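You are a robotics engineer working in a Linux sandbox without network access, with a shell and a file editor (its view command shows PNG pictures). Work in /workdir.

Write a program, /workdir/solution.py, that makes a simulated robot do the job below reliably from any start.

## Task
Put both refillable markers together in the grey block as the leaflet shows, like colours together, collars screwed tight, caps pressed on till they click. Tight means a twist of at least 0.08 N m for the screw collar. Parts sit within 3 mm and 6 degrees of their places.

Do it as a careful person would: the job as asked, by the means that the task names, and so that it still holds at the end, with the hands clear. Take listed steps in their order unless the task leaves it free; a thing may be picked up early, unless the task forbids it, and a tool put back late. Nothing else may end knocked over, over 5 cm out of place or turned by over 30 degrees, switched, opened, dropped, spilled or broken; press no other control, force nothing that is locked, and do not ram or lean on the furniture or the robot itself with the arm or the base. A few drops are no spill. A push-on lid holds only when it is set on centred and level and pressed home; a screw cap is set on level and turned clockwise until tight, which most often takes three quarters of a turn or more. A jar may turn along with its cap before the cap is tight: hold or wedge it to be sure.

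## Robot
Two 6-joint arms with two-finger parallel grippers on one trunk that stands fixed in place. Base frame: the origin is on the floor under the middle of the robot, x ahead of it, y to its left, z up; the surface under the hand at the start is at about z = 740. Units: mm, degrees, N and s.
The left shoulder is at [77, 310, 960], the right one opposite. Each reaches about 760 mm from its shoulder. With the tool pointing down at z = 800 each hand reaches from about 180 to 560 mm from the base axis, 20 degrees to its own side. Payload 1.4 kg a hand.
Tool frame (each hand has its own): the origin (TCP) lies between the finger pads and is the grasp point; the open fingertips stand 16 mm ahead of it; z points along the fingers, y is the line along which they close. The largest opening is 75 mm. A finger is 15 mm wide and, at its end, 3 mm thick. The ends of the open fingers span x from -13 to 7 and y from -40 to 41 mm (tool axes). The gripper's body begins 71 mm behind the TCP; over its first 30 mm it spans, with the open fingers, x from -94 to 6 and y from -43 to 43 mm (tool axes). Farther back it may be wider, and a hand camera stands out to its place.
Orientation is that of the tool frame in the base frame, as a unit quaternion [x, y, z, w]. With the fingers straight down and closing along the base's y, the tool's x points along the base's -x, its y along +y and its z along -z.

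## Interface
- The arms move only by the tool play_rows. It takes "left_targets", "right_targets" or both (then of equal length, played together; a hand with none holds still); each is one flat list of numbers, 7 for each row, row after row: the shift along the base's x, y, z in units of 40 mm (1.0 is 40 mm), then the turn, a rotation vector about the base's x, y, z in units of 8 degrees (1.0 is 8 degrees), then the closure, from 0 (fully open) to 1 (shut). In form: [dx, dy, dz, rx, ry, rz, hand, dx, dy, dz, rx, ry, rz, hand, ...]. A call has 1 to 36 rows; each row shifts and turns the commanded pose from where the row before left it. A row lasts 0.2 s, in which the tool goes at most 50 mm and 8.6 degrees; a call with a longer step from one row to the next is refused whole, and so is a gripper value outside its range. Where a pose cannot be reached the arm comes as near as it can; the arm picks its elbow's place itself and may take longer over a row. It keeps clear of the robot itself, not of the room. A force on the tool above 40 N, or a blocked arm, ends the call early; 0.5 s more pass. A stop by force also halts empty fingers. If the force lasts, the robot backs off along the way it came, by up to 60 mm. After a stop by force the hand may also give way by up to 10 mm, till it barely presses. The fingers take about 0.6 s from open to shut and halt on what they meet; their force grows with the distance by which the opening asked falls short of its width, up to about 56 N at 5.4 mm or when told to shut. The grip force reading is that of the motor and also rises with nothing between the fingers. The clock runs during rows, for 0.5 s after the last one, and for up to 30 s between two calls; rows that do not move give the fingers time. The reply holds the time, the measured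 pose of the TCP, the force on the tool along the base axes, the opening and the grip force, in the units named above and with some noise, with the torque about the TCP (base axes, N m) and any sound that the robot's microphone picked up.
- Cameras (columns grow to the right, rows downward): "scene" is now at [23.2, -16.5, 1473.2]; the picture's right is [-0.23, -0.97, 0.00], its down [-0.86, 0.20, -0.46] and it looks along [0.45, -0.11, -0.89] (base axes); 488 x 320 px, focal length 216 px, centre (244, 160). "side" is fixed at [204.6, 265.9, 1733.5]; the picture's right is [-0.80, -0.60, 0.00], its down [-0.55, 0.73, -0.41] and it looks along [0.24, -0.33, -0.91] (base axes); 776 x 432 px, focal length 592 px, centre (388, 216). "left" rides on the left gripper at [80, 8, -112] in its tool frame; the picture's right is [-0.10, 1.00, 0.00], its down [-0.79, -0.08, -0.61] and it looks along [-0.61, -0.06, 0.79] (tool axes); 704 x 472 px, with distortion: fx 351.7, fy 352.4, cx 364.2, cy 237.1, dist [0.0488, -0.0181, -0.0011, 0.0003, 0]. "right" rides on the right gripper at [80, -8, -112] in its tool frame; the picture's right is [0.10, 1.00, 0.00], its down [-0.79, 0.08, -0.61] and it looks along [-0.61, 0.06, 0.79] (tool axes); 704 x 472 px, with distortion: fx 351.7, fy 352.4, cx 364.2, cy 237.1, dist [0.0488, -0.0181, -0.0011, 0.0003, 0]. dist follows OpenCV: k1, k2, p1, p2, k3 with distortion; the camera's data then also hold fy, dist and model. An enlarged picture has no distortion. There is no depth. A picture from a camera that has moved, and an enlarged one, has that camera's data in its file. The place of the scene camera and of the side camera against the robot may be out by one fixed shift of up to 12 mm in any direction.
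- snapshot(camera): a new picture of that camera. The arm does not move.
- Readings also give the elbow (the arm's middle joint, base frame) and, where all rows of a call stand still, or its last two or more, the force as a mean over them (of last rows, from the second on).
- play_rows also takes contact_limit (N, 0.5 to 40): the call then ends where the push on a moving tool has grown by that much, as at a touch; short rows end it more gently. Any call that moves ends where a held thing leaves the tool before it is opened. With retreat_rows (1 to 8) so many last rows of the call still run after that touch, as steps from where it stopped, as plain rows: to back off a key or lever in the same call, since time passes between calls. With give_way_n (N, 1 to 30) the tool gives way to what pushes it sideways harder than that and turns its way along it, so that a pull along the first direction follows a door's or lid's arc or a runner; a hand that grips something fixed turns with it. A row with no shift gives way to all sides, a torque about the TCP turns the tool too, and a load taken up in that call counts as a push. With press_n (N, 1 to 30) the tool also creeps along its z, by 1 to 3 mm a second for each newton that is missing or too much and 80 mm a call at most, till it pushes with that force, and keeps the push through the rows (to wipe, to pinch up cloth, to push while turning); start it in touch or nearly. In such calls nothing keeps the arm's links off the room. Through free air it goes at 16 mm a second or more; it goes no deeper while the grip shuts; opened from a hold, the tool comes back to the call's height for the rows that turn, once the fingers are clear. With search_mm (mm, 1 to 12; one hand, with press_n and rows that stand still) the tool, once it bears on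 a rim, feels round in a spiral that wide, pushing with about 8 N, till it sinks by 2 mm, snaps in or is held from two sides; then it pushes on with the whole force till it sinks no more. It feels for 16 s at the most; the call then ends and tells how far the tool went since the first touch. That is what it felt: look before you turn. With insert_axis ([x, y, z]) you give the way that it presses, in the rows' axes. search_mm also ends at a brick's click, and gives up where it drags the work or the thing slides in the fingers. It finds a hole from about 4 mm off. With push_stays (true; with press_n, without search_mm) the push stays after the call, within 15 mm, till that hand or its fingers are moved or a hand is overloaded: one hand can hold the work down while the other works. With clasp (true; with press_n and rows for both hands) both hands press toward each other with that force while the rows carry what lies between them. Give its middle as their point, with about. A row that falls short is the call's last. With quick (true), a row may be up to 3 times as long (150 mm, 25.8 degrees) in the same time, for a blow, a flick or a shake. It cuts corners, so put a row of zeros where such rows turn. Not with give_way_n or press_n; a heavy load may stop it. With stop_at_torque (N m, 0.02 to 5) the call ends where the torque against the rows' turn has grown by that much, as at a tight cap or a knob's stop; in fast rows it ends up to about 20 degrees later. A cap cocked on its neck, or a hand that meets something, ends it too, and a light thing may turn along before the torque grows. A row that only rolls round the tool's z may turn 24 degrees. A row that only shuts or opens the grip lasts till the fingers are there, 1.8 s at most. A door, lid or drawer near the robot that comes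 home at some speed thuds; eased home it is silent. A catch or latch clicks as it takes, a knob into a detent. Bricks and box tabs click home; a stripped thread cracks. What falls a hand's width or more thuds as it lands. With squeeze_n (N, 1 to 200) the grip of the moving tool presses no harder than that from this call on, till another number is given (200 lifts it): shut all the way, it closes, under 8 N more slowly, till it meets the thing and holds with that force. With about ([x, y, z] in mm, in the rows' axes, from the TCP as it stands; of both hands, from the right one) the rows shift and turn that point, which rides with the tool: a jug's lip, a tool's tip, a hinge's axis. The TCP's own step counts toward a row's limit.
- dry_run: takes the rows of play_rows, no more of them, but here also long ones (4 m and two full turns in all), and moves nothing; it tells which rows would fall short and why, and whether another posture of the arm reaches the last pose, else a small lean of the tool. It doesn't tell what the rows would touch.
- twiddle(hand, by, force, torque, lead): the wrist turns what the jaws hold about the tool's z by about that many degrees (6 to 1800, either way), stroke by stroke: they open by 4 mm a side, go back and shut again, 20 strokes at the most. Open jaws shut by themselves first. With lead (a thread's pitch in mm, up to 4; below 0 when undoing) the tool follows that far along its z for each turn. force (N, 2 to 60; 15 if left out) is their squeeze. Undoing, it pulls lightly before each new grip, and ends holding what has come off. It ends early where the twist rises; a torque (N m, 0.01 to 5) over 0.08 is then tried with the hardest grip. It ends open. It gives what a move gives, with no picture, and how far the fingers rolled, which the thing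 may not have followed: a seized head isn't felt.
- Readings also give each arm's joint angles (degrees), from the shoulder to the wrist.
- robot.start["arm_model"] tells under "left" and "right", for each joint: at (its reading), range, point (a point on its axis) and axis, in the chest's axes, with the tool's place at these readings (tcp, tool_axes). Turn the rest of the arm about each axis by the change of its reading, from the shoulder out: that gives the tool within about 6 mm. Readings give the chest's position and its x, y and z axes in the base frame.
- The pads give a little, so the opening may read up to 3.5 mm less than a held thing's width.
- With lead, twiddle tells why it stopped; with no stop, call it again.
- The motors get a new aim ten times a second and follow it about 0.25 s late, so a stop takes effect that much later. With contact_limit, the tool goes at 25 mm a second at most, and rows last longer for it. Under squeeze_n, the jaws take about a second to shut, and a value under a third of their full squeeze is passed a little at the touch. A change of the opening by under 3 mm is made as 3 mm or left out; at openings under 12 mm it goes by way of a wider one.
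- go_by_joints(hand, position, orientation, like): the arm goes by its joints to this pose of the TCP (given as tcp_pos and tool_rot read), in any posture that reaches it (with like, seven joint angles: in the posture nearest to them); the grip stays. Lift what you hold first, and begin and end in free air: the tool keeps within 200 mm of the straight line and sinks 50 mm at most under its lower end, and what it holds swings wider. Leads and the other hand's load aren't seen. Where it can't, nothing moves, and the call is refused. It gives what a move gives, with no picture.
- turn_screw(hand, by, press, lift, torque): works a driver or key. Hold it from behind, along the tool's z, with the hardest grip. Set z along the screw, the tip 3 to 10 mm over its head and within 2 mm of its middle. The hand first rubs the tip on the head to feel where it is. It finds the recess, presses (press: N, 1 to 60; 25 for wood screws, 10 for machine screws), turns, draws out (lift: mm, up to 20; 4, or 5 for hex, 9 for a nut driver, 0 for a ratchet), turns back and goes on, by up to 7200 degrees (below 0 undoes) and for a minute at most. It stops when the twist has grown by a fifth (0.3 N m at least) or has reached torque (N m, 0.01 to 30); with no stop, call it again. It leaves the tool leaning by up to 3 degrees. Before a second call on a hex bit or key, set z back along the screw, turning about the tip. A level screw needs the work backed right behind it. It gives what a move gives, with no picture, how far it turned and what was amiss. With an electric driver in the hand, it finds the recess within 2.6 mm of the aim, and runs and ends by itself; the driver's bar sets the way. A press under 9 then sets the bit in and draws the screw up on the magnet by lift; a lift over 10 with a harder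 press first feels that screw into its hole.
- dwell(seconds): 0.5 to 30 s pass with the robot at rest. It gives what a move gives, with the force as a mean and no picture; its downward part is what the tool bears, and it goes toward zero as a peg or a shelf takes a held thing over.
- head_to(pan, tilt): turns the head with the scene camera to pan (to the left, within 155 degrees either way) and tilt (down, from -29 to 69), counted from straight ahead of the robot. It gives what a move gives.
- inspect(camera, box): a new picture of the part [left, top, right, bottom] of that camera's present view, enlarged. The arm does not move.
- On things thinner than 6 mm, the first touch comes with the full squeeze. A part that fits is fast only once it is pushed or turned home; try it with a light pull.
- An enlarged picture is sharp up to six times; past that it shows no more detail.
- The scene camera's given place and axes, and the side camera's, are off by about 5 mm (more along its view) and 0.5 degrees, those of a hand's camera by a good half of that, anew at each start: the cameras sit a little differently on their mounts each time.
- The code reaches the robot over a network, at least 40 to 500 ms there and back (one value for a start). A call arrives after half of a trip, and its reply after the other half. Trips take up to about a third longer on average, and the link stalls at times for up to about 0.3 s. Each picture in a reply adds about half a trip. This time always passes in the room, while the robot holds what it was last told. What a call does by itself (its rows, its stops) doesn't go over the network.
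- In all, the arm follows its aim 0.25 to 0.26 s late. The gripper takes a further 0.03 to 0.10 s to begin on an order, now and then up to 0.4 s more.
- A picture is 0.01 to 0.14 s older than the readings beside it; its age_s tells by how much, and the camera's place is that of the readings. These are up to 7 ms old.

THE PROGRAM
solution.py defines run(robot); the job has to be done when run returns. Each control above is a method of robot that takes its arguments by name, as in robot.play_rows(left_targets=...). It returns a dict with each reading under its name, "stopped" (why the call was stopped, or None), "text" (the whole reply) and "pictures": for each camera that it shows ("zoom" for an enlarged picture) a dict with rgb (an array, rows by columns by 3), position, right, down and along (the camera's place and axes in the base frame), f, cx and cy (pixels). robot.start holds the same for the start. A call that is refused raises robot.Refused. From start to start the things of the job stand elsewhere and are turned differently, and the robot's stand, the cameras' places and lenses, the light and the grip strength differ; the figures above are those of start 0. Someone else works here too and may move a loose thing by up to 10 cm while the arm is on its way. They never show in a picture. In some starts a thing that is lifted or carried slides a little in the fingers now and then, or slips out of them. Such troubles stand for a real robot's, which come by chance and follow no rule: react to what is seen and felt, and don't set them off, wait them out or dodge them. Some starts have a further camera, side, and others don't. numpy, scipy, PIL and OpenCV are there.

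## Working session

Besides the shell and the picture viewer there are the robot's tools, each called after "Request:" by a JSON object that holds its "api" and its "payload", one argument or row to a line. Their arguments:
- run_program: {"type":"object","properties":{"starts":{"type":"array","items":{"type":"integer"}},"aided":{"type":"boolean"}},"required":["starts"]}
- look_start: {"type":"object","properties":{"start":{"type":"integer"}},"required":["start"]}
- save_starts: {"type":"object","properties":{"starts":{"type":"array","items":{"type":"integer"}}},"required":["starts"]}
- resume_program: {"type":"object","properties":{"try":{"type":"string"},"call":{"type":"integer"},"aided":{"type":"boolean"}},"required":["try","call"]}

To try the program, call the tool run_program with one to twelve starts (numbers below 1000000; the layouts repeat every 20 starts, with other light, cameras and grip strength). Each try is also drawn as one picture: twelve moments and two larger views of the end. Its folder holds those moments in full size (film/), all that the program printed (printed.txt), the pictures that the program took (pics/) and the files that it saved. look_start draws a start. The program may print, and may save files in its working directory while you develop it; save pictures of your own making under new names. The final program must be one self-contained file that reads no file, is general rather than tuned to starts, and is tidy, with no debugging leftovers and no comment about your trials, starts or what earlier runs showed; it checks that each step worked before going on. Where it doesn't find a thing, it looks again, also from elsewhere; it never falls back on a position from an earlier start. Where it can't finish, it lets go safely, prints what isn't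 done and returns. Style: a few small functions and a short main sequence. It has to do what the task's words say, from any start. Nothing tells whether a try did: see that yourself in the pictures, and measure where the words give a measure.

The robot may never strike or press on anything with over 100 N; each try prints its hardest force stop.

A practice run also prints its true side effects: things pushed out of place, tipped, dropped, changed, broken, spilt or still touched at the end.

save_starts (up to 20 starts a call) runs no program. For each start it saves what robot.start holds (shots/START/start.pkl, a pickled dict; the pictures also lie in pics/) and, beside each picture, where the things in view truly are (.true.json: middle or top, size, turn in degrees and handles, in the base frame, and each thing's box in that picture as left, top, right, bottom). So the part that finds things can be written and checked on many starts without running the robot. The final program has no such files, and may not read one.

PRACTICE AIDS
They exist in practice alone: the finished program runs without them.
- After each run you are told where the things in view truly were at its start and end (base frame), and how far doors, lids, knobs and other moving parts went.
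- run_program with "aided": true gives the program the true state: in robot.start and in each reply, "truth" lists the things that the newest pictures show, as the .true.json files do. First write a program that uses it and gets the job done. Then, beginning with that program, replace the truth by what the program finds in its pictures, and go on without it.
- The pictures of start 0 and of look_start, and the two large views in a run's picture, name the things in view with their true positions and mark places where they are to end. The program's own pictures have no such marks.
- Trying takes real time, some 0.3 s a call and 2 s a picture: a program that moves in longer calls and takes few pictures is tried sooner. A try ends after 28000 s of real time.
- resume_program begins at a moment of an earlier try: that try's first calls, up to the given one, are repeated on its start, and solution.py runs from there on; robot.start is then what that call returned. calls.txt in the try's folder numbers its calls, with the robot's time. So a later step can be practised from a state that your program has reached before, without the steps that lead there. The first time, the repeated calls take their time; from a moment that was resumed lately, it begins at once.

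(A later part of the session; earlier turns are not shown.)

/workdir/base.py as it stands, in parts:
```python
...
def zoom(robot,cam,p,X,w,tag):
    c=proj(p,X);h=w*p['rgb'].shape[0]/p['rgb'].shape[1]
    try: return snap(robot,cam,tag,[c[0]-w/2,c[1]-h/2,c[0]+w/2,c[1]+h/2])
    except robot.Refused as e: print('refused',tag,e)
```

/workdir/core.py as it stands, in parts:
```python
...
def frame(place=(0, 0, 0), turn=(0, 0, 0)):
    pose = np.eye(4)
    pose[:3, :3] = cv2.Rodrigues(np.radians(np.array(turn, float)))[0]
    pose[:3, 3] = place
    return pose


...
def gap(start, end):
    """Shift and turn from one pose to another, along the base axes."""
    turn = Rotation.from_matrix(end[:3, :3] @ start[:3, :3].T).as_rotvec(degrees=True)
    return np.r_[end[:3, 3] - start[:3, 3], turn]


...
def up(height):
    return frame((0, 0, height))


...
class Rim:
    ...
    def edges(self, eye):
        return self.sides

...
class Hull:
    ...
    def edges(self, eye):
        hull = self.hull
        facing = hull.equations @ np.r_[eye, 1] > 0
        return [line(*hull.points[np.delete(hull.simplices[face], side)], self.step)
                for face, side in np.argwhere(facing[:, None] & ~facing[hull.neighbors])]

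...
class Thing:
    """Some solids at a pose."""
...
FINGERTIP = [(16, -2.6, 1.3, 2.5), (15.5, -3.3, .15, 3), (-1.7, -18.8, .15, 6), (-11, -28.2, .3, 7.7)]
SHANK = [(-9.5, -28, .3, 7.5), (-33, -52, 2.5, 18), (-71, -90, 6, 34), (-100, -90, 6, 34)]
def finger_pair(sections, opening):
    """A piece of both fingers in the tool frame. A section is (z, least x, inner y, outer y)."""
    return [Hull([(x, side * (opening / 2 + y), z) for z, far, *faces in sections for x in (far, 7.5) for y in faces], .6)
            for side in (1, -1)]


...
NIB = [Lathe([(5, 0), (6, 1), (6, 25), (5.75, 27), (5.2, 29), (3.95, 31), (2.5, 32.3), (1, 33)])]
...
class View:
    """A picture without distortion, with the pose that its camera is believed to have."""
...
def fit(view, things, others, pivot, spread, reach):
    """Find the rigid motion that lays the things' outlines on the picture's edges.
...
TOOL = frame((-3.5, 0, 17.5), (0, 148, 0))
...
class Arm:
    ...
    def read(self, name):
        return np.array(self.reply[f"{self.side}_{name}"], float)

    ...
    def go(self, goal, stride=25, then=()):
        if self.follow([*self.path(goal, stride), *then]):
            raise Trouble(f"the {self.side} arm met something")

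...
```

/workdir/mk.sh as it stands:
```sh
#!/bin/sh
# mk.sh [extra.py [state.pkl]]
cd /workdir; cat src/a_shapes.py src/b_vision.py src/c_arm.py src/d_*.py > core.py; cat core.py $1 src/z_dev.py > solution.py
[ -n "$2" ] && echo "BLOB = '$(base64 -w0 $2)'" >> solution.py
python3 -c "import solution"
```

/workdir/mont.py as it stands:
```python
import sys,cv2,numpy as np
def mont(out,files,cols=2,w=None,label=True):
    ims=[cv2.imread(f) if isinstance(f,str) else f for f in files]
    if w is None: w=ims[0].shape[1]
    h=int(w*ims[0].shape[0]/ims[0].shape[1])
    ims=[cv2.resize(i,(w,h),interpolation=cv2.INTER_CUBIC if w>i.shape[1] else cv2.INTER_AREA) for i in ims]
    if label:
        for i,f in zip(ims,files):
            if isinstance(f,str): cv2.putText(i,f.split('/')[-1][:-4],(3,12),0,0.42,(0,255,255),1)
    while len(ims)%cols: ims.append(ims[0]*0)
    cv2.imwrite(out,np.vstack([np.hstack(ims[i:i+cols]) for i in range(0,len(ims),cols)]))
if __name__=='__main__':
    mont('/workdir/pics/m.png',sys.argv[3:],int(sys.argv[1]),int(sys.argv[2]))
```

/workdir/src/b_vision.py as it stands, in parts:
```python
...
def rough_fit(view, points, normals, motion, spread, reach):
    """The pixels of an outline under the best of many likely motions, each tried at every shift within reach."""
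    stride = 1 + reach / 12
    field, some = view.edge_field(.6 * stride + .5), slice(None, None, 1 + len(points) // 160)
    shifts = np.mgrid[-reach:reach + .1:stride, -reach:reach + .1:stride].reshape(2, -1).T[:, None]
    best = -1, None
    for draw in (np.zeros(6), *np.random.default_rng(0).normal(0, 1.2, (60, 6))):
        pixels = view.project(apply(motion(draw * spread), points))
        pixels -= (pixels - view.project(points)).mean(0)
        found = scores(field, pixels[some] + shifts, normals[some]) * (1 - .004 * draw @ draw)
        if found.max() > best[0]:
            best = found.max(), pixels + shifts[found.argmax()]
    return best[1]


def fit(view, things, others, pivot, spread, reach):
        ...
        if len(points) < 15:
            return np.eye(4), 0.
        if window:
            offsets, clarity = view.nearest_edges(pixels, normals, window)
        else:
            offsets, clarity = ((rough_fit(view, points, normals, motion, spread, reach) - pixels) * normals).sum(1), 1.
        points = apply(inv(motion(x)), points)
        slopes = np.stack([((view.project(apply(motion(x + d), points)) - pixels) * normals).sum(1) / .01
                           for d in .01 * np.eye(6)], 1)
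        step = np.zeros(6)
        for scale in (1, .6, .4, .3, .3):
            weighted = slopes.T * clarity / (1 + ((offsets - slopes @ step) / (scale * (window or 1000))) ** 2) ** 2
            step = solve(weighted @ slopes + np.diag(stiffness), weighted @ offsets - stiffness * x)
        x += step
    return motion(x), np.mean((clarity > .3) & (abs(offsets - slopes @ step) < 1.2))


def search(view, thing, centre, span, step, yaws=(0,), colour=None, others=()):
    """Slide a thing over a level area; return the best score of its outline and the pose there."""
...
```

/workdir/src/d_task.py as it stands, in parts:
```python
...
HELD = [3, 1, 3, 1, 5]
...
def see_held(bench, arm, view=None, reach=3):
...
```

```bash
cd /workdir && cat src/c_arm.py && cat src/d_task.py
```

```text
# ---------------------------------------------------------------- arms

# The block is out of reach of upright fingers, so they lean. A hand's pose is that of an upright
# frame on the axis of what it pinches, level with the lowest corner of the fingertips.
TOOL = frame((-3.5, 0, 17.5), (0, 148, 0))
ROW = np.array([40, 40, 40, 8, 8, 8])
ARRIVAL = [(5, 5), (5, 5), (3, 3), (1.5, 2), (0, 1), (-1, 0), (-1.5, -.7), (0, 0)]
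# Likely sizes of a reading's errors: the joints' play, offset and sag, the camera's mount, the board's place.
ERRORS = np.array([.15] + [.08] * 5 + [2] * 6 + [1] * 6 + [3] * 3 + [.4] * 3 + [8] * 3)


class Arm:
    """An arm that learns from its camera how far it truly is from its readings."""

    def __init__(self, robot, side):
        self.robot, self.side, self.reply = robot, side, robot.start
        self.sign = 1 if side == "left" else -1
        self.model, self.chest = robot.start["arm_model"][side], robot.start["chest position"]
        self.aim, self.closure = self.read_tool(), 0
        self.errors, self.doubt = 0 * ERRORS, np.diag(ERRORS ** 2)
        self.camera = View(robot.start["pictures"][side])
        self.mount, self.jaws = inv(self.aim) @ self.camera.read, np.eye(4)
        self.load, self.hold = None, None
        self.note(self.aim)

    def read(self, name):
        return np.array(self.reply[f"{self.side}_{name}"], float)

    def read_tool(self):
        return frame(self.read("tcp_pos"), Rotation.from_quat(self.read("tool_rot")).as_rotvec(degrees=True))

    def chain(self, joints):
        """The tool's pose at these joint angles, with a point and the axis of each joint."""
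        link, points, axes = frame(self.chest), [], []
        for point, axis, angle in zip(np.array(self.model["point"]), np.array(self.model["axis"]), joints - self.model["at"]):
            points.append(apply(link, point))
            axes.append(link[:3, :3] @ axis)
            link = link @ frame(point, axis * angle) @ frame(-point)
        tool = frame(self.model["tcp"], Rotation.from_matrix(np.transpose(self.model["tool_axes"])).as_rotvec(degrees=True))
        return link @ tool, np.array(points), np.array(axes)

    def effects(self, tool):
        """How each of the errors shifts and turns a tool that is read at this pose."""
        joints = self.read("joint angles")
        for _ in range(12):
            reached, points, axes = self.chain(joints)
            slopes = np.vstack([np.radians(np.cross(axes, reached[:3, 3] - points)).T, axes.T])
            change = solve(slopes.T @ slopes + .02 * np.eye(len(joints)), slopes.T @ gap(reached, tool))
            joints += change / max(1, abs(change).max() / 20)
            if abs(change).max() < .05:
                break
        slopes = slopes[:, axes.any(1)]
        return np.hstack([slopes, slopes, slopes * slopes[2] / 7, np.kron(np.eye(2), tool[:3, :3]), np.eye(6, 3)])

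    def learn(self, view):
        """Correct the errors by a view whose true pose is known: a Kalman step, with the play new each time."""
        self.errors[:6], self.doubt[:6], self.doubt[:, :6] = 0, 0, np.diag(ERRORS ** 2)[:, :6]
        effects, noise = self.effects(self.tool), np.diag(np.square([.3] * 3 + [.08] * 3))
        gain = self.doubt @ effects.T @ inv(effects @ self.doubt @ effects.T + noise)
        self.errors += gain @ (gap(self.tool, view.pose @ inv(self.mount)) - effects @ self.errors)
        self.doubt -= gain @ effects @ self.doubt
        self.note(self.tool)

    def note(self, tool):
        """Take in a new reading of the tool's pose."""
        self.tool, believed = tool, moved(tool, self.effects(tool) @ self.errors)
        self.pose, self.camera.pose = believed @ self.jaws @ inv(TOOL), believed @ self.mount
        if self.load:
            self.load.pose = self.pose @ self.hold

    def fingers(self):
        return [Thing("fingers", finger_pair(piece, self.read("opening")), self.pose @ TOOL) for piece in (FINGERTIP, SHANK)]

    def facing(self, pose):
        """An upright pose at that place, turned as suits this arm."""
        x, y, _ = pose[:3, 3] - self.chest - self.model["point"][0]
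        return upright(pose, np.degrees(np.arctan2(y, x)) - 10 * self.sign)

    def look(self, points=None):
        """A picture from the hand's camera, enlarged about these points if any are given."""
        box = [0, 0, *map(int, self.camera.size)] if points is None else self.camera.box(points)
        view = View(self.robot.inspect(camera=self.side, box=box)["pictures"]["zoom"])
        self.note(view.read @ inv(self.mount))
        view.pose = self.camera.pose
        return view

    def play(self, steps, **options):
        rows = [float(number) for step in steps for number in (*step / ROW, self.closure)]
        self.reply = self.robot.play_rows(**{f"{self.side}_targets": rows}, **options)
        self.note(self.read_tool())

    def follow(self, path, **options):
        """Lead the hand through these poses, one row each. Returns why it was stopped, if it was."""
        aims = [self.aim]
        for pose in path:
            wanted = tool = pose @ TOOL @ inv(self.jaws)
            for _ in range(3):
                tool = moved(wanted, -self.effects(tool) @ self.errors)
            aims.append(tool)
        self.play([gap(a, b) for a, b in zip(aims, aims[1:])], **options)
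        self.aim = self.tool if self.reply["stopped"] else aims[-1]
        return self.reply["stopped"]

    def path(self, goal, stride):
        way = gap(self.pose, goal)
        count = min(30, 1 + int(max(norm(way[:3]) / stride, norm(way[3:]) / 6)))
        return [moved(self.pose, way * (row + 1) / count) for row in range(count)]

    def go(self, goal, stride=25, then=()):
        if self.follow([*self.path(goal, stride), *then]):
            raise Trouble(f"the {self.side} arm met something")

    def fly(self, goal):
        """Move through free air, where a large miss means that the command is not where it was thought to be."""
        for _ in range(3):
            self.go(goal)
            if norm(gap(self.aim, self.tool)) < 4.5:
                return
            self.aim = self.tool

    def settle(self, goal, stride=12):
        """Arrive from above and always from one side, so that play and friction act the same each time."""
        first, *rest = [goal @ frame((0, self.sign * y, z)) for y, z in ARRIVAL]
        self.go(first, stride, rest)
        self.aim = moved(self.aim, .45 * gap(goal, self.pose))

    def grip(self, opening, squeeze=20):
        self.closure = 1 - opening / 75
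        self.play([np.zeros(6)] * 2, squeeze_n=squeeze)
        return self.read("opening")


# ---------------------------------------------------------------- finding things

# For each kind of part, in the leaflet's order: its colour at some height, what it stands in, its size,
# the height and force at which it is held, and the heights in the marker at which its foot enters and ends.
Kind = namedtuple("Kind", "solids colour stand width height hold squeeze mouth seat")
RACK = [Lathe([(13, 0), (13, 10)])]
KINDS = {
    "barrel": Kind(BARREL, ("own", 75), None, 32, 84, 45, 20, BLOCK_TOP - POCKET_FLOOR, 0),
    "ball": Kind(BALL, None, BALL_CUP, 12, 12, 3.3, 10, 84, 82),
    "valve": Kind(VALVE, ("green", 25), RACK, 14, 31, 22.6, 15, 84, 66),
    "ring": Kind(RING, ("dark", 12), None, 21, 10, 1.8, 3, 97, 86),
    "collar": Kind(COLLAR, ("own", 15), None, 27.5, 42, 10, 15, 97, 77),
    "nib": Kind(NIB, ("pale", 24), RACK, 12, 33, 18, 8, 112, 97),
    "cap": Kind(CAP, ("own", 32), None, 33.5, 65, 25, 20, 130, 70),
}


class Part(Thing):
    def __init__(self, colour, noun):
        self.colour, self.noun, self.kind, self.placed = colour, noun, KINDS[noun], False
        super().__init__(f"{colour} {noun}", self.kind.solids)


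def around(pose, radius, low, high):
    return apply(pose, [(radius * np.cos(a), radius * np.sin(a), z) for a in np.arange(8) * np.pi / 4 for z in (low, high)])


def refine(view, things, others, pivot, spread, reach):
    """Move the things to where the view shows them, up to reach mm away. Returns how well they match."""
    reach = 2 + int(reach * view.f / norm(pivot[:3, 3] - view.pose[:3, 3]))
    motion, match = fit(view, things, others, pivot, spread, reach)
    if match > .45:
        for thing in things:
            thing.pose = motion @ thing.pose
    return match


class Bench:
    """Where everything is."""

    def __init__(self, robot):
        self.robot = robot
        self.arms = [Arm(robot, side) for side in ("left", "right")]
        self.board, self.block = Thing("board", BOARD), Thing("block", BLOCK)
        self.parts = [Part(colour, noun) for noun in KINDS for colour in POCKETS]

    def things(self):
        return [thing for thing in (self.block, *self.parts) if thing.pose is not None]

    def marker(self, colour):
        return [part for part in self.parts if part.placed and part.colour == colour]

    def head_view(self, wide, points):
        return View(self.robot.inspect(camera="scene", box=wide.box(points))["pictures"]["zoom"], wide.pose)

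    def find_board(self):
        self.robot.head_to(pan=0, tilt=55)
        self.head = wide = View(self.robot.snapshot(camera="scene")["pictures"]["scene"])
        _, self.board.pose = search(wide, self.board, frame((480, 0, TABLE_Z + 10)), (200, 240), 8, np.arange(-90, 90, 2))
        self.block.pose = self.board.pose
        view = self.head_view(wide, around(self.board.pose, 300, 0, 0))
        if refine(view, [self.board, self.block], [], self.board.pose, [10, 10, 10, 1, 1, 2], 12) < .7:
            raise Trouble("no board")
        wide.pose = upright(self.board.pose) @ inv(self.board.pose) @ wide.pose
        self.board.pose = self.block.pose = upright(self.board.pose)

    def find_parts(self):
        for colour, side in (("orange", 1), ("blue", -1)):
            centre = self.board.pose @ frame((0, side * 170, 0))
            view = self.head_view(self.head, around(centre, 120, 0, 80))
            others = [self.block]
            for noun in ("cap", "collar", "barrel", "valve", "ring", "nib", "ball"):
                part = next(part for part in self.parts if part.name == f"{colour} {noun}")
                probe = part.kind.colour and (part.kind.colour[0].replace("own", colour), part.kind.colour[1])
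                shape = Thing(noun, BALL + BALL_CUP) if noun == "ball" else part
                _, part.pose = search(view, shape, centre @ up(4 * (noun == "ball")), (130, 170), 1.5, colour=probe, others=others)
                others.append(part)

    def sight(self, arm):
        """Let the arm learn where it is from how its camera sees block and board."""
        view, fingers = arm.look(), arm.fingers()
        effects = arm.effects(arm.tool)
        doubt = np.sqrt(np.diag(effects @ arm.doubt @ effects.T)[3:].max())
        scene = [Thing(thing.name, thing.solids, thing.pose) for thing in (self.board, *self.things())]
        for turn in (doubt + .4, .3 * doubt + .4):
            motion, match = fit(view, scene[:2], scene + fingers, view.pose, [4 * turn] * 3 + [turn] * 3, 22 * turn)
            for thing in scene:
                thing.pose = motion @ thing.pose
        if match > .75:
            view.pose = self.board.pose @ inv(scene[0].pose) @ view.pose
            arm.learn(view)
        return match > .75

    def measure(self, arm, view, things, pivot, spread, reach):
        stands = [Thing("stand", part.kind.stand, part.pose) for part in things if part in self.parts and part.kind.stand and not part.placed and part is not arm.load]
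        return refine(view, things, self.things() + stands + arm.fingers(), pivot, spread, reach)


# ---------------------------------------------------------------- handling

def travel(bench, arm, goal):
    """Rise over everything on the board and go to above the goal."""
    level = max(part.pose[2, 3] + part.kind.height for part in bench.parts if part is not arm.load)
    level += 15 + (arm.load.kind.hold if arm.load else 0)
    for pose in (arm.pose, goal):
        arm.fly(up(max(0, level - pose[2, 3])) @ pose)


def park(arm):
    arm.go(frame((330, 330 * arm.sign, TABLE_Z + 200)))


def find_fingers(arm):
    """Measure where the fingers are against the hand's camera, over one background after another."""
    best = .45
    for place in ((280, 200, 110), (340, 130, 110), (330, 300, 150)):
        arm.fly(frame(np.multiply(place, (1, arm.sign, 1)) + (0, 0, TABLE_Z), (0, 30, 0)))
        view = arm.look(apply(arm.pose @ TOOL, list(product((-25, 15), (-52, 52), (-10, 22)))))
        tips, shanks = arm.fingers()
        for reach in (9, 1):
            match = refine(view, [tips], [shanks], tips.pose, [3, 3, 3, .1, .1, .1], reach)
            shanks.pose = tips.pose
        if match > best:
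            best, arm.jaws = match, arm.jaws @ inv(arm.pose @ TOOL) @ tips.pose
            arm.note(arm.tool)
        if best > .8:
            return


def calibrate(bench, arm):
    find_fingers(arm)
    arm.closure = .8
    arm.fly(arm.facing(bench.block.pose @ frame((-65, 80 * arm.sign, 135))) @ frame(turn=(0, 17, 0)))
    if not bench.sight(arm):
        raise Trouble("no sight")
    arm.go(arm.facing(bench.block.pose @ frame((-40, 90 * arm.sign, 100))))
    bench.sight(arm)


STANDING = [3, 3, .5, .1, .1]
HELD = [3, 1, 3, 1, 5]


def see_standing(bench, arm, part, reach):
    view = arm.look(around(part.pose, part.kind.width / 2 + reach + 4, -reach, part.kind.height + reach))
    return bench.measure(arm, view, [part], part.pose, STANDING + [5 if part.noun == "barrel" else .01], reach)


def see_held(bench, arm, view=None, reach=3):
    part = arm.load
    if part.noun == "ball":
        return 1
    view = view or arm.look(around(part.pose, part.kind.width / 2 + 8, -5, part.kind.height + 5))
    match = bench.measure(arm, view, [part], arm.pose @ up(4), [.02 if part.noun == "ring" else 3] + HELD[1:] + [5 if part.noun == "barrel" else .01], reach)
    arm.hold = inv(arm.pose) @ part.pose
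    log('hold', gap(np.eye(4), arm.hold @ up(part.kind.hold)))
    return match


def pick(bench, arm, part):
    kind = part.kind
    arm.closure = 1 - (kind.width + 16) / 75
    travel(bench, arm, arm.facing(part.pose))
    bench.sight(arm)
    arm.settle(arm.facing(part.pose) @ up(kind.height + 12), 20)
    for reach in (5, 2, 2, 2):
        if see_standing(bench, arm, part, reach) < .45:
            raise Trouble(f"the {part.name} is not where it was")
        goal = arm.facing(part.pose) @ up(kind.hold)
        miss = (inv(arm.pose) @ goal)[:3, 3]
        log("pick", part.name, miss)
        if all(abs(miss) < (1, .8, .6)):
            break
        arm.settle(goal)
    if arm.grip(0, kind.squeeze) < kind.width / 2:
        raise Trouble(f"the {part.name} was missed")
    arm.load, arm.hold = part, inv(arm.pose) @ part.pose
    arm.hold[1, 3] = 0
    see_held(bench, arm)
    arm.go(up(15) @ arm.pose, 4)
    if see_held(bench, arm) < .45:
        raise Trouble(f"the {part.name} is not in the fingers")


def seat_of(bench, part):
    """The foot of the marker that the part belongs to."""
    marker = bench.marker(part.colour)
    return marker[0].pose if marker else bench.block.pose @ frame((0, POCKETS[part.colour], POCKET_FLOOR))


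def hand_for(bench, arm, height):
    """The pose of the hand that puts its load on the marker's axis, with its foot at that height."""
    axis = seat_of(bench, arm.load) @ up(height)
    turn = (yaw_of(arm.facing(axis)) - yaw_of(axis @ inv(arm.hold)) + 180) % 360 - 180
    return axis @ spin(90 * round(turn / 90) if arm.load.noun == "barrel" else turn) @ inv(arm.hold)


def line_up(bench, arm, part, height, tries=5):
    kind = part.kind
    for _ in range(tries):
        mouth = seat_of(bench, part) @ up(kind.mouth)
        view = arm.look(np.vstack([around(mouth, 26, -35, 0), around(part.pose, 20, 0, kind.height + 4)]))
        if see_held(bench, arm, view) < .45:
            raise Trouble(f"the {part.name} is not in the fingers")
        if part.noun == "barrel":
            bench.sight(arm)
        else:
            bench.measure(arm, view, bench.marker(part.colour), mouth, [2, 2, .5, .5, .5, .01], 3)
        goal = hand_for(bench, arm, height)
        miss = gap(part.pose, goal @ arm.hold)
        log("line", part.name, miss)
        if norm(miss[:2]) < (.6 if part.noun == 'barrel' else .8) and norm(miss[2:]) < 1.5:
            return True
        arm.settle(goal)
    if norm(miss) > 2:
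        raise Trouble('not lined up')


def place(bench, arm, part):
    kind = part.kind
    travel(bench, arm, hand_for(bench, arm, kind.mouth + 10))
    arm.settle(hand_for(bench, arm, kind.mouth + 7), 20)
    bench.sight(arm)
    line_up(bench, arm, part, kind.mouth + 2)
    arm.go(hand_for(bench, arm, kind.seat), 2)
    see_held(bench, arm)
    log("down", part.name, gap(seat_of(bench, part), part.pose))


def release(bench, arm):
    part, arm.load = arm.load, None
    arm.grip(part.kind.width + 12)
    part.pose = seat_of(bench, part) @ up(16 if part.noun == 'ball' else part.kind.seat)
    part.placed = True
    arm.go(up(part.kind.height - part.kind.hold + 8) @ arm.pose, 10)
    arm.look(around(seat_of(bench, part), 25, 50, 135))


def run(robot):
    bench = Bench(robot)
    for arm in bench.arms:
        park(arm)
    bench.find_board()
    bench.find_parts()
    arm = bench.arms[0]
    calibrate(bench, arm)
    for part in bench.parts[:10:2]:
        for _ in range(3):
            was = part.pose
            try:
                pick(bench, arm, part)
                break
            except Trouble as e:
                log(e)
                arm.load, part.pose = None, was
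                arm.grip(part.kind.width + 16)
        place(bench, arm, part)
        save(bench)
        release(bench, arm)
        save(bench)


def cross_check(bench, arm):
    other, part = bench.arms[1], arm.load
    mouth = seat_of(bench, part) @ up(part.kind.mouth)
    view = other.look(np.vstack([around(mouth, 26 if part.noun != "barrel" else 70, -35, 0), around(part.pose, 20, 0, part.kind.height + 4)]))
    others = bench.things() + arm.fingers() + other.fingers()
    m1, q1 = fit(view, bench.marker(part.colour) or [bench.block], others, mouth, [2, 2, 1, .5, .5, .01], 20)
    m2, q2 = fit(view, [part], others, part.pose, [2, 2, 2, .5, .5, .01], 20)
    tips, sh = arm.fingers()
    m3, q3 = fit(view, [tips], bench.things() + [sh], arm.pose, [2, .3, 2, .1, .1, .1], 20)
    log("cross", q1, q2, arm.pose[:3, :3].T @ gap(m2 @ part.pose, m1 @ mouth)[:3], "own", arm.pose[:3, :3].T @ gap(part.pose, mouth)[:3])
```

```bash
cd /workdir && cat src/z_dev.py && cat src/x2.py && cat lg.sh ov.py && ls runs runs/016_start25 | head -60
```

```text
# ================= development only
import pickle as _pk, traceback as _tb, os as _os, sys as _sys
np.set_printoptions(suppress=True, precision=2, linewidth=220)
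_LOG, _N, _ROWS = [], [0], []
def log(*a):
    _LOG.append(f"[{_N[0]}] " + " ".join(f"{x:.2f}" if isinstance(x, float) else str(x) for x in a))
_fit = fit
_K = [0]
def fit(view, things, others, pivot, spread, reach):
    M, q = _fit(view, things, others, pivot, spread, reach)
    name = things[0].name.replace(' ', '_') + ('+' if len(things) > 1 else '')
    log("  fit", name, "q", float(q), "d", gap(np.eye(4), inv(pivot) @ M @ pivot), "at", (M @ pivot)[:3, 3])
    if DRAW:
        tr = [Thing(t.name, t.solids, M @ t.pose) for t in things]
        im = view.__dict__.setdefault('_im', view.rgb[..., ::-1].copy())
        if view.__dict__.get('_last') == name: im[:] = view.rgb[..., ::-1]
        view._last = name
        for p in view.outline(tr, [o for o in others if o not in things] + tr)[1]:
            cv2.circle(im, tuple(int(c) for c in p * 16), 12, (255, 0, 255) if q > .45 else (0, 0, 255), -1, 16, 4)
        cv2.imwrite(f"o{_N[0]:03d}.jpg", im)
    return M, q
class _Robot:
    def __init__(s, r): s._r = r; s.start = r.start; s.Refused = r.Refused
    def __getattr__(s, n):
        def call(**k):
            r = getattr(s._r, n)(**k); _N[0] += 1
            for h in ('left', 'right'):
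                if h + '_targets' in k:
                    rows = np.reshape(k[h + '_targets'], (-1, 7))
                    snd = [l for l in r['text'].split('\n') if l and not l.startswith(('left', 'right', 'time', 'chest', 'head'))]
                    log("    ", h[0], len(rows), (rows[:, :6].sum(0) * ROW).round(1), {a: b for a, b in k.items() if 'targets' not in a} or '', 't', r['time'], 'F', r[h + '_wrist_force'], 'M', r[h + '_moment'], 'op', r[h + '_opening'], r[h + '_grasp_force'], r['stopped'] or '', snd or '')
                    _ROWS.append((_N[0], h, k, {a: b for a, b in r.items() if a != 'pictures'}))
            if r.get('truth'): _ROWS.append((_N[0], 'truth', k, r['truth']))
            return r
        return call
_run = run
DRAW = True
def run(robot):
    try: _run(_Robot(robot))
    except Exception:
        log(_tb.format_exc()); print(_tb.format_exc()[-500:])
    open('log.txt', 'w').write('\n'.join(_LOG) + '\n'); _pk.dump(_ROWS, open('rows.pkl', 'wb'))

def save(bench):
    arms = [{k: v for k, v in a.__dict__.items() if k in ('aim', 'closure', 'errors', 'doubt', 'mount', 'jaws', 'hold', 'model', 'chest')} | dict(load=a.load and a.load.name, cam={k: v for k, v in a.camera.__dict__.items() if k in ('f', 'size', 'centre')}) for a in bench.arms]
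    st = dict(arms=arms, board=bench.board.pose, block=bench.block.pose, parts=[(p.pose, p.placed) for p in bench.parts], head={k: v for k, v in bench.head.__dict__.items() if k in ('f', 'size', 'centre', 'pose', 'read')}, n=_N[0])
    _pk.dump(st, open(f'state{_N[0]}.pkl', 'wb')); log('saved')
def restore(robot, blob):
    import base64
    st = _pk.loads(base64.b64decode(blob)); b = Bench.__new__(Bench); b.robot = robot; _N[0] = st['n']
    b.board, b.block = Thing("board", BOARD, st['board']), Thing("block", BLOCK, st['block'])
    b.parts = [Part(colour, noun) for noun in KINDS for colour in POCKETS]
    for p, v in zip(b.parts, st['parts']): p.pose, p.placed = v
    b.head = View.__new__(View); b.head.__dict__.update(st['head']); b.arms = []
    for side, d in zip(('left', 'right'), st['arms']):
        a = Arm.__new__(Arm); a.__dict__.update(d); a.robot, a.side, a.reply, a.sign = robot, side, robot.start, 1 if side == 'left' else -1
        if side + '_tcp_pos' not in a.reply: a.reply = robot.dwell(seconds=.5)
        a.camera = View.__new__(View); a.camera.__dict__.update(d['cam']); a.load = next((p for p in b.parts if p.name == d['load']), None)
        a.note(a.read_tool()); b.arms.append(a)
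    return b

def truth(name):
    t = [r for r in _ROWS if r[1] == 'truth'][-1][3]
    return [(x['yaw'], x['tilt'], x['centre']) for x in t if name in x['name']][:1]

def collar_height(bench, arm, part):
    mouth = seat_of(bench, part) @ up(84)
    view = arm.look(around(mouth, 26, -45, 42))
    bench.measure(arm, view, bench.marker(part.colour)[:1], mouth, [2, 2, 1, 1, 1, .01], 3)
    bench.measure(arm, view, [part], mouth, [2, 2, 2, 1, 1, .01], 3)
    g = gap(np.eye(4), inv(seat_of(bench, part)) @ part.pose)
    log('collar', g, 'barrel', gap(bench.block.pose @ frame((0, 45, 9)), seat_of(bench, part)), truth('collar'))
    return g[2]

def run(robot):
    bench = restore(robot, BLOB); arm = bench.arms[0]; part = bench.parts[8]
    arm.load = None; part.placed = True
    for stroke in range(8):
        arm.grip(41)
        h = collar_height(bench, arm, part)
        centre = arm.facing(part.pose @ up(10)) @ spin(10)
        arm.go(centre @ spin(38))
        arm.grip(0, 15)
        why = arm.follow([centre @ frame((0, 0, -1.5 - 3 * a / 360), (0, 0, 38 - a)) for a in np.linspace(0, 76, 14)], stop_at_torque=.2)
        log('stroke', why, yaw_of(arm.pose), arm.read('moment'), arm.read('wrist_force'), gap(centre, arm.pose))
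        if why: break
    arm.grip(41); collar_height(bench, arm, part); save(bench)
    arm.go(up(45) @ arm.pose); part.pose = seat_of(bench, part) @ up(70)
    for part in (bench.parts[10], bench.parts[12]):
        pick(bench, arm, part); place(bench, arm, part); save(bench)
        goal = hand_for(bench, arm, part.kind.seat)
        for d in ((2, 4) if part.noun == 'nib' else (2, 4, 6, 9, 12, 15)):
            arm.follow([up(-d) @ goal] * 2); see_held(bench, arm)
            log("down", part.name, gap(seat_of(bench, part), part.pose), truth(part.noun))
            if 'click' in arm.reply['text']: break
        release(bench, arm); log(truth(part.noun))
#!/bin/sh
# lg.sh RUN FROM TO [exclude]
awk -v a=$2 -v b=$3 '{n=substr($1,2)+0} (n>=a&&n<=b)||$1!~/^\[/' /workdir/runs/$1*/log.txt | grep -v "${4:-     [lr] \|fit board}" | sed 's/ at \[.*//; s/  */ /g; s/orange/o/g; s/blue/b/g' | cut -c1-190
import sys,glob,os
from mont import mont
d=glob.glob(f'/workdir/runs/{sys.argv[1]}*')[0];cols,w=int(sys.argv[2]),int(sys.argv[3]);fs=[]
for a in sys.argv[4:]:
    if ':' in a: d=glob.glob(f'/workdir/runs/{a[:-1]}*')[0];continue
    lo,hi=(a.split('-')*2)[:2];fs+=[f for n in range(int(lo),int(hi)+1) if os.path.exists(f:=f'{d}/o{n:03d}.jpg')]
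mont('/workdir/pics/m.png',fs,cols,w)
runs:
002_start3
003_start3
004_start10
004_start3
004_start8
005_start3
006_start3
007_start3
007_start8
008_start3
009_start3
010_start3
011_start3
012_start3
013_start3
014_start25
014_start3
015_start25
016_start25
017_start25
018_start25

runs/016_start25:
calls.txt
film
film.png
log.txt
o161.jpg
o166.jpg
o171.jpg
o176.jpg
o181.jpg
o186.jpg
o191.jpg
o196.jpg
o201.jpg
o206.jpg
pics
printed.txt
rows.pkl
solution.py
state206.pkl
```

```bash
cd /workdir && ./lg.sh 018 206 400 | tail -50; ls runs/018_start25; cat runs/018_start25/calls.txt | tail -30
```

```text
[208] fit o_barrel q 0.90 d [ 0.15 0.03 0.03 0.04 0.06 -0. ]
[208] fit o_collar q 0.81 d [ 0.16 0.01 0. -0.06 0.03 0. ]
[208] collar [ 0.09 -0.12 73.33 0.71 0.29 -8.85] barrel [ 0.04 -1.32 0.06 -0.74 -0.16 0. ] [(-49.0, 0, [540.0, 45.0, 854.0])]
[211] stroke None -65.98 [-0.04 -0.04 0.06] [-1.7 0.8 0.7] [ -1.13 -2.67 -0.66 0.08 -0.41 -37.73]
[213] fit o_barrel q 0.90 d [-0.54 -0.45 -0.12 -0.22 -0.19 -0. ]
[213] fit o_collar q 0.82 d [-0.49 -0.51 -0.79 0.08 -0.04 -0. ]
[213] collar [ 0.11 -0.12 72.67 1. 0.46 -8.85] barrel [-0.23 -2.09 -0.05 -0.96 -0.34 0. ] [(-124.0, 0, [540.0, 45.0, 853.0])]
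[216] stroke None -66.13 [-0.03 -0.05 0.05] [-7.3 1.7 0.1] [ -0.51 -1.76 -1.78 0.06 -0.18 -37.81]
[218] fit o_barrel q 0.88 d [ 0.57 0.2 0.59 0.27 0.13 -0. ]
[218] fit o_collar q 0.83 d [ 0.48 0.36 0.07 -0.1 -0.1 -0. ]
[218] collar [ 0.08 -0.04 72.15 0.65 0.2 -8.85] barrel [ 0.14 -1.48 0.53 -0.69 -0.21 0. ] [(161.0, 0, [540.0, 45.0, 852.0])]
[221] stroke None -65.87 [-0.03 0.04 0.04] [-5. 1.7 2.4] [ -1. -2.42 -0.74 0.03 -0.52 -37.6 ]
[223] fit o_barrel q 0.93 d [-0.12 0.5 -0.74 -0.16 -0.04 -0. ]
[223] fit o_collar q 0.82 d [-0.02 0.33 -1.48 0.08 0.09 0. ]
[223] collar [ 0.15 -0.16 71.41 0.88 0.36 -8.85] barrel [ 0.09 -1.23 -0.22 -0.85 -0.26 0. ] [(86.0, 0, [540.0, 45.0, 852.0])]
[226] stroke None -65.73 [ 0.01 -0.06 0.07] [-6.4 2.8 -0.6] [ -0.49 -2.32 -1.26 0.03 -0.37 -37.5 ]
[228] fit o_barrel q 0.90 d [-0.2 -0.13 0.23 -0.14 -0.08 -0. ]
[228] fit o_collar q 0.81 d [-0.14 -0.22 -0.47 0.05 0.02 -0. ]
[228] collar [ 0.18 -0.21 70.71 1.06 0.47 -8.85] barrel [-0. -1.55 0.01 -0.99 -0.33 0. ] [(10.0, 0, [540.0, 45.0, 851.0])]
[231] stroke None -65.89 [-0.03 -0.01 0.07] [-7.3 2.1 -0.2] [ -0.95 -1.92 -1.21 0.34 -0.33 -37.62]
[233] fit o_barrel q 0.90 d [ 0.01 -0.3 0.33 0.19 0.1 0. ]
[233] fit o_collar q 0.78 d [-0.24 0.22 -0.14 0.01 0.08 0. ]
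[233] collar [-0.06 0.27 70.24 0.88 0.44 -8.85] barrel [-0.14 -1.56 0.34 -0.79 -0.23 0. ] [(-64.0, 0, [540.0, 45.0, 850.0])]
[236] stroke stopped in row 10 (left hand): the torque grew by the amount asked; the commanded pose is now the measured one -32.86 [-0.02 0.01 -0.04] [1.4 0. 0.7] [-1.27 -0.3 -2.25 0.48 0.07
[238] fit o_barrel q 0.92 d [-0.38 -0.56 -0.2 0.74 0.15 -0. ]
[238] fit o_collar q 0.89 d [ 0.26 -1.02 -0.57 -0.09 -0.07 -0. ]
[238] collar [ 0.63 -0.39 69.87 0.07 0.15 -8.85] barrel [-0.74 -1.04 0.14 -0.06 -0.09 0. ] [(-101.0, 0, [540.0, 45.0, 850.0])]
[238] saved
[244] fit o_nib q 0.99 d [-3.17 -2.94 -0.21 0.02 -0.01 0. ]
[244] pick o nib [ -0.49 -3.08 -27.3 ]
[246] fit o_nib q 0.95 d [-0.19 -0.42 -0.26 0.03 -0.01 0. ]
[246] pick o nib [-0.28 0.25 -0.29]
[248] fit o_nib q 0.44 d [-1.54 -0.24 0.33 -1.76 5.72 0. ]
[248] hold [-1.17 0.01 -0.45 0.04 0.34 26.26]
[250] fit o_nib q 0.44 d [ 5.01 -0.35 -1.49 -0.41 -7.56 -0. ]
[250] hold [-1.17 0.01 -0.45 0.04 0.34 26.26]
[250] Traceback (most recent call last):
 File "solution.py", line 825, in run
 try: _run(_Robot(robot))
 ~~~~^^^^^^^^^^^^^^^
 File "solution.py", line 778, in run
 pick(bench, arm, part); place(bench, arm, part); save(bench)
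 ~~~~^^^^^^^^^^^^^^^^^^
 File "solution.py", line 658, in pick
 raise Trouble(f"the {part.name} is not in the fingers")
<run_path>.Trouble: the o nib is not in the fingers

calls.txt
film
film.png
log.txt
o208.jpg
o213.jpg
o218.jpg
o223.jpg
o228.jpg
o233.jpg
o238.jpg
o242.jpg
o244.jpg
o246.jpg
o248.jpg
o250.jpg
pics
printed.txt
rows.pkl
solution.py
state238.pkl
221 394.4 s play_rows
222 395.9 s play_rows
223 396.2 s inspect
224 400.1 s play_rows
225 402.4 s play_rows
226 406.3 s play_rows
227 407.8 s play_rows
228 408.1 s inspect
229 412.1 s play_rows
230 414.3 s play_rows
231 418.2 s play_rows
232 419.8 s play_rows
233 420.1 s inspect
234 424.0 s play_rows
235 426.4 s play_rows
236 430.3 s play_rows
237 431.8 s play_rows
238 432.2 s inspect
239 433.8 s play_rows
240 435.4 s play_rows
241 437.8 s play_rows
242 438.2 s inspect
243 441.9 s play_rows
244 442.2 s inspect
245 445.1 s play_rows
246 445.6 s inspect
247 448.5 s play_rows
248 448.9 s inspect
249 450.8 s play_rows
250 451.1 s inspect
```

```bash
cd /workdir && python3 ov.py 018 2 700 246 248 250 && ./lg.sh 018 245 251 xxxx
```

```text
[245] l 9 [ -2.4 -2.6 -27. -0. -0.1 -0.5] t 445.10 F [-1.5, -0.1, 0.4] M [0.0, 0.02, -0.01] op 29.10 0.10 
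[246] fit o_nib q 0.95 d [-0.19 -0.42 -0.26 0.03 -0.01 0. ]
[246] pick o nib [-0.28 0.25 -0.29]
[247] l 2 [0. 0. 0. 0. 0. 0.] {'squeeze_n': 8} t 448.50 F [0.5, -0.6, 0.7] M [-0.02, 0.01, 0.01] op 9.00 17.60 
[248] fit o_nib q 0.44 d [-1.54 -0.24 0.33 -1.76 5.72 0. ]
[248] hold [-1.17 0.01 -0.45 0.04 0.34 26.26]
[249] l 4 [ 0.6 -0.1 15.5 0. -0.2 -0.2] t 450.80 F [0.3, 0.3, -2.1] M [-0.03, -0.03, -0.02] op 9.00 16.90 
[250] fit o_nib q 0.44 d [ 5.01 -0.35 -1.49 -0.41 -7.56 -0. ]
[250] hold [-1.17 0.01 -0.45 0.04 0.34 26.26]
[250] Traceback (most recent call last):
 File "solution.py", line 825, in run
 try: _run(_Robot(robot))
 ~~~~^^^^^^^^^^^^^^^
 File "solution.py", line 778, in run
 pick(bench, arm, part); place(bench, arm, part); save(bench)
 ~~~~^^^^^^^^^^^^^^^^^^
 File "solution.py", line 658, in pick
 raise Trouble(f"the {part.name} is not in the fingers")
<run_path>.Trouble: the o nib is not in the fingers
```

View /workdir/pics/m.png

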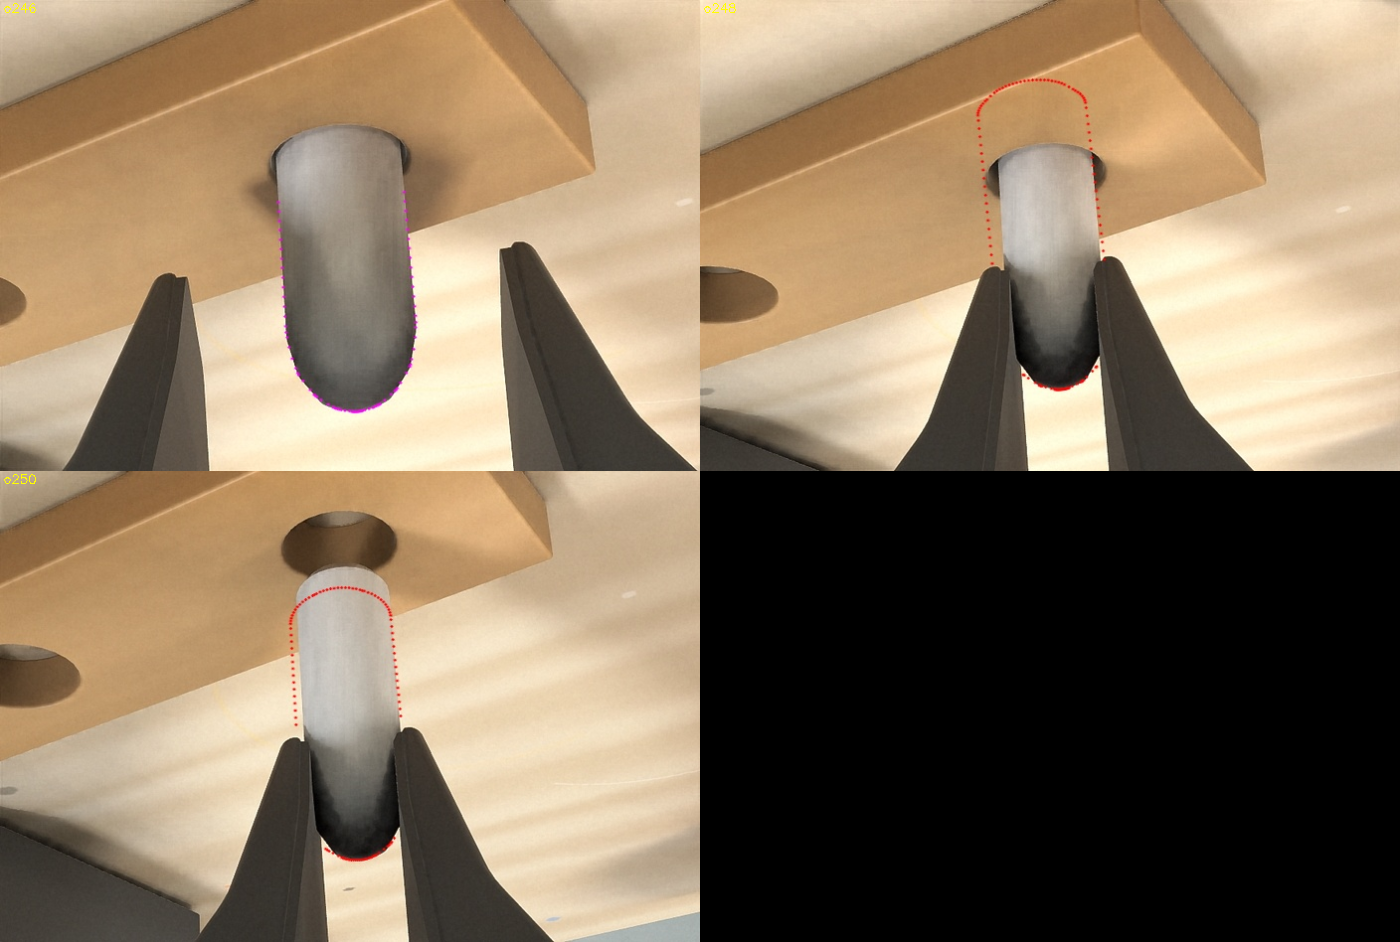

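```bash
cd /workdir && ls runs/018_start25/pics | tail -8; cat > t13.py <<'E'
from core import *
import pickle, json, glob
from PIL import Image
np.set_printoptions(suppress=True, precision=2, linewidth=200)
def load(f):
    d=json.load(open(f[:-4]+'.json')); d['rgb']=np.array(Image.open(f).convert('RGB')); return d
st=pickle.load(open('runs/018_start25/state238.pkl','rb')); a=st['arms'][0]
f=sorted(glob.glob('runs/018_start25/pics/*zoom.png'))[-1]; print(f, json.load(open(f[:-4]+'.json')))
v=View(load(f), TOOL@inv(a['jaws'])@a['mount'])
fing=[Thing("fingers", finger_pair(p, 9.0), TOOL) for p in (FINGERTIP,SHANK)]
for sy in (.8,.85,.88,.9,.95):
  for sx,sz in ((1,1),(1.07,1),(1.15,1),(1.05,1.05)):
    t=Thing('nib',NIB,frame((-.5,0,-18.3))@np.diag([sx,sy,sz,1]))
    M,q=fit(v,[t],fing,up(4),[1,1,2,1,3,.01],30)
    print(sy,sx,sz,round(q,2),gap(np.eye(4),inv(up(4))@M@up(4)))
E
python3 t13.py
```

```text
289_zoom.json
289_zoom.png
291_zoom.json
291_zoom.png
294_zoom.json
294_zoom.png
296_zoom.json
296_zoom.png
runs/018_start25/pics/296_zoom.png {'position': [354.4, 241.7, 850.5], 'right': [0.498, 0.866, 0.0457], 'down': [0.267, -0.2032, 0.9421], 'along': [0.8251, -0.4569, -0.3324], 'f': 1315.0, 'cx': 313.9, 'cy': 435.3, 'age_s': 0.052}
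0.8 1 1 0.65 [-0.02 -0.36 -0.26 -0.32 -0.77  0.  ]
0.8 1.07 1 0.63 [-0.18  0.41 -0.15  0.73 -1.35 -0.  ]
0.8 1.15 1 0.6 [ 0.31 -0.4  -0.35 -0.42 -2.94  0.  ]
0.8 1.05 1.05 0.58 [ 0.43 -0.42 -1.62 -0.55 -6.68  0.  ]
0.85 1 1 0.55 [-0.67  0.06 -0.03  0.23  0.26  0.  ]
0.85 1.07 1 0.56 [-0.15 -0.08 -0.23 -0.07 -0.68 -0.  ]
0.85 1.15 1 0.59 [-0.15  0.19 -0.26  0.36 -1.37  0.  ]
0.85 1.05 1.05 0.56 [-0.02  0.21 -1.56  0.36 -5.46  0.  ]
0.88 1 1 0.84 [-0.43  0.04 -0.11  0.18 -0.15  0.  ]
0.88 1.07 1 0.85 [-0.44  0.04 -0.1   0.19 -0.92 -0.  ]
0.88 1.15 1 0.79 [-0.64  0.04 -0.02  0.16 -2.68  0.  ]
0.88 1.05 1.05 0.74 [-0.92  0.05 -1.04 -0.02 -7.78  0.  ]
0.9 1 1 0.9 [ 1.52  0.   -0.98  0.21  1.12 -0.  ]
0.9 1.07 1 0.89 [ 1.62 -0.   -1.03  0.22  0.71 -0.  ]
0.9 1.15 1 0.84 [ 1.38  0.   -0.95  0.23 -0.47 -0.  ]
0.9 1.05 1.05 0.83 [ 0.91  0.02 -1.97  0.09 -5.34 -0.  ]
0.95 1 1 0.6 [ 0.67  0.11 -0.57  0.85 -0.21  0.  ]
0.95 1.07 1 0.61 [ 0.82  0.13 -0.61  0.83 -1.17  0.  ]
0.95 1.15 1 0.57 [ 0.23  0.03 -0.39  0.18 -3.34 -0.  ]
0.95 1.05 1.05 0.57 [ 0.49  0.02 -1.72  0.01 -6.93 -0.  ]
```

```bash
cd /workdir && python3 - <<'E'
import re
s=open('src/b_vision.py').read()
s=s.replace("for draw in (np.zeros(6), *np.random.default_rng(0).normal(0, 1.2, (60, 6))):","for draw in (np.zeros(7), *np.random.default_rng(0).normal(0, 1.2, (60, 7))):")
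s=s.replace('''def fit(view, things, others, pivot, spread, reach):
    """Find the rigid motion that lays the things' outlines on the picture's edges.

    spread is how far they may have shifted and turned in the pivot's axes, reach how many
    pixels to search. Returns the motion and the share of the outline that then lies on edges.
    """
    def motion(x):
        return pivot @ frame(x[:3], x[3:]) @ inv(pivot)

    x, stiffness = np.zeros(6), 1 / np.square(spread)
''','''def fit(view, things, others, pivot, spread, reach):
    """Find the rigid motion that lays the things' outlines on the picture's edges.

    spread is how far they may have shifted and turned in the pivot's axes and, for soft things,
    by how many percent they may be squashed along its y. reach is how many pixels to search.
    Returns the motion and the share of the outline that then lies on edges.
    """
    def motion(x):
        return pivot @ frame(x[:3], x[3:6]) @ np.diag([1, 1 - x[6] / 100, 1, 1]) @ inv(pivot)

    x, spread = np.zeros(7), np.r_[spread, .01][:7]
    stiffness = 1 / spread ** 2
''')
s=s.replace("for d in .01 * np.eye(6)], 1)\n        step = np.zeros(6)","for d in .01 * np.eye(7)], 1)\n        step = np.zeros(7)")
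s=s.replace("    return motion(x), np.mean(","    return motion(np.r_[x[:6], 0]), np.mean(")
open('src/b_vision.py','w').write(s)
s=open('src/d_task.py').read()
s=s.replace('''[.02 if part.noun == "ring" else 3] + HELD[1:] + [5 if part.noun == "barrel" else .01], reach)''','''[.05, 1, 3, 1, 3, .01, 6] if part.noun in ("ring", "nib") else HELD + [5 if part.noun == "barrel" else .01], reach)''')
s=s.replace("12, 33, 18, 8, 112, 97","12, 33, 18, 5, 112, 97")
s=s.replace("    see_held(bench, arm)\n    arm.go(up(15) @ arm.pose, 4)","    arm.go(up(15) @ arm.pose, 4)")
open('src/d_task.py','w').write(s)
E
./mk.sh src/x2.py runs/016_start25/state206.pkl
```

```text
(no output)
```

Request:
{"api": "resume_program", "payload": {
  "try": "016_start25",
  "call": 206,
  "aided": true
}}

```text
start 25: the program ran to its end; ended at 541 s after 101 calls; force stops 0; side effects: none; picture: runs/019_start25/film.png
truly, at the start (base frame, mm): marker barrel middle [610.0, 135.0, 792.0], turned -90.0 degrees; mixing ball middle [470.0, 230.0, 760.0], turned -90.0 degrees; paint valve middle [470.0, 130.0, 765.0], turned -90.0 degrees; foam ring middle [535.0, 205.0, 755.0], turned -90.0 degrees; felt nib middle [470.0, 180.0, 767.0], turned -90.0 degrees; marker barrel middle [610.0, -135.0, 792.0], turned -90.0 degrees; mixing ball middle [470.0, -230.0, 760.0], turned -90.0 degrees; paint valve middle [470.0, -130.0, 765.0], turned -90.0 degrees; foam ring middle [535.0, -205.0, 755.0], turned -90.0 degrees; felt nib middle [470.0, -180.0, 767.0], turned -90.0 degrees; screw collar middle [537.0, 135.0, 771.0], turned -90.0 degrees; marker cap middle [610.0, 210.0, 782.0], turned -90.0 degrees; screw collar middle [537.0, -135.0, 771.0], turned -90.0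 degrees; marker cap middle [610.0, -210.0, 782.0], turned -90.0 degrees; filling block middle [540.0, 0.0, 762.0], turned -90.0 degrees; marker ware board middle [540.0, 0.0, 749.0], turned -90.0 degrees
truly, at the end (base frame, mm): marker barrel middle [540.0, 45.0, 801.0], turned -90.0 degrees; marker barrel middle [610.0, -135.0, 792.0], turned -90.0 degrees; mixing ball middle [470.0, -230.0, 760.0], turned -90.0 degrees; paint valve middle [470.0, -130.0, 765.0], turned -90.0 degrees; foam ring middle [535.0, -205.0, 755.0], turned -90.0 degrees; felt nib middle [470.0, -180.0, 767.0], turned -90.0 degrees; screw collar middle [540.0, 45.0, 850.0], turned -99.0 degrees; marker cap middle [540.0, 45.0, 862.0], turned -110.0 degrees; screw collar middle [537.0, -135.0, 771.0], turned -90.0 degrees; marker cap middle [610.0, -210.0, 782.0], turned -90.0 degrees; filling block middle [540.0, 0.0, 762.0], turned -90.0 degrees; marker ware board middle [540.0, 0.0, 749.0], turned -90.0 degrees; marker leaflet middle [798.0, -84.0, 873.0], turned -97.0 degrees
```

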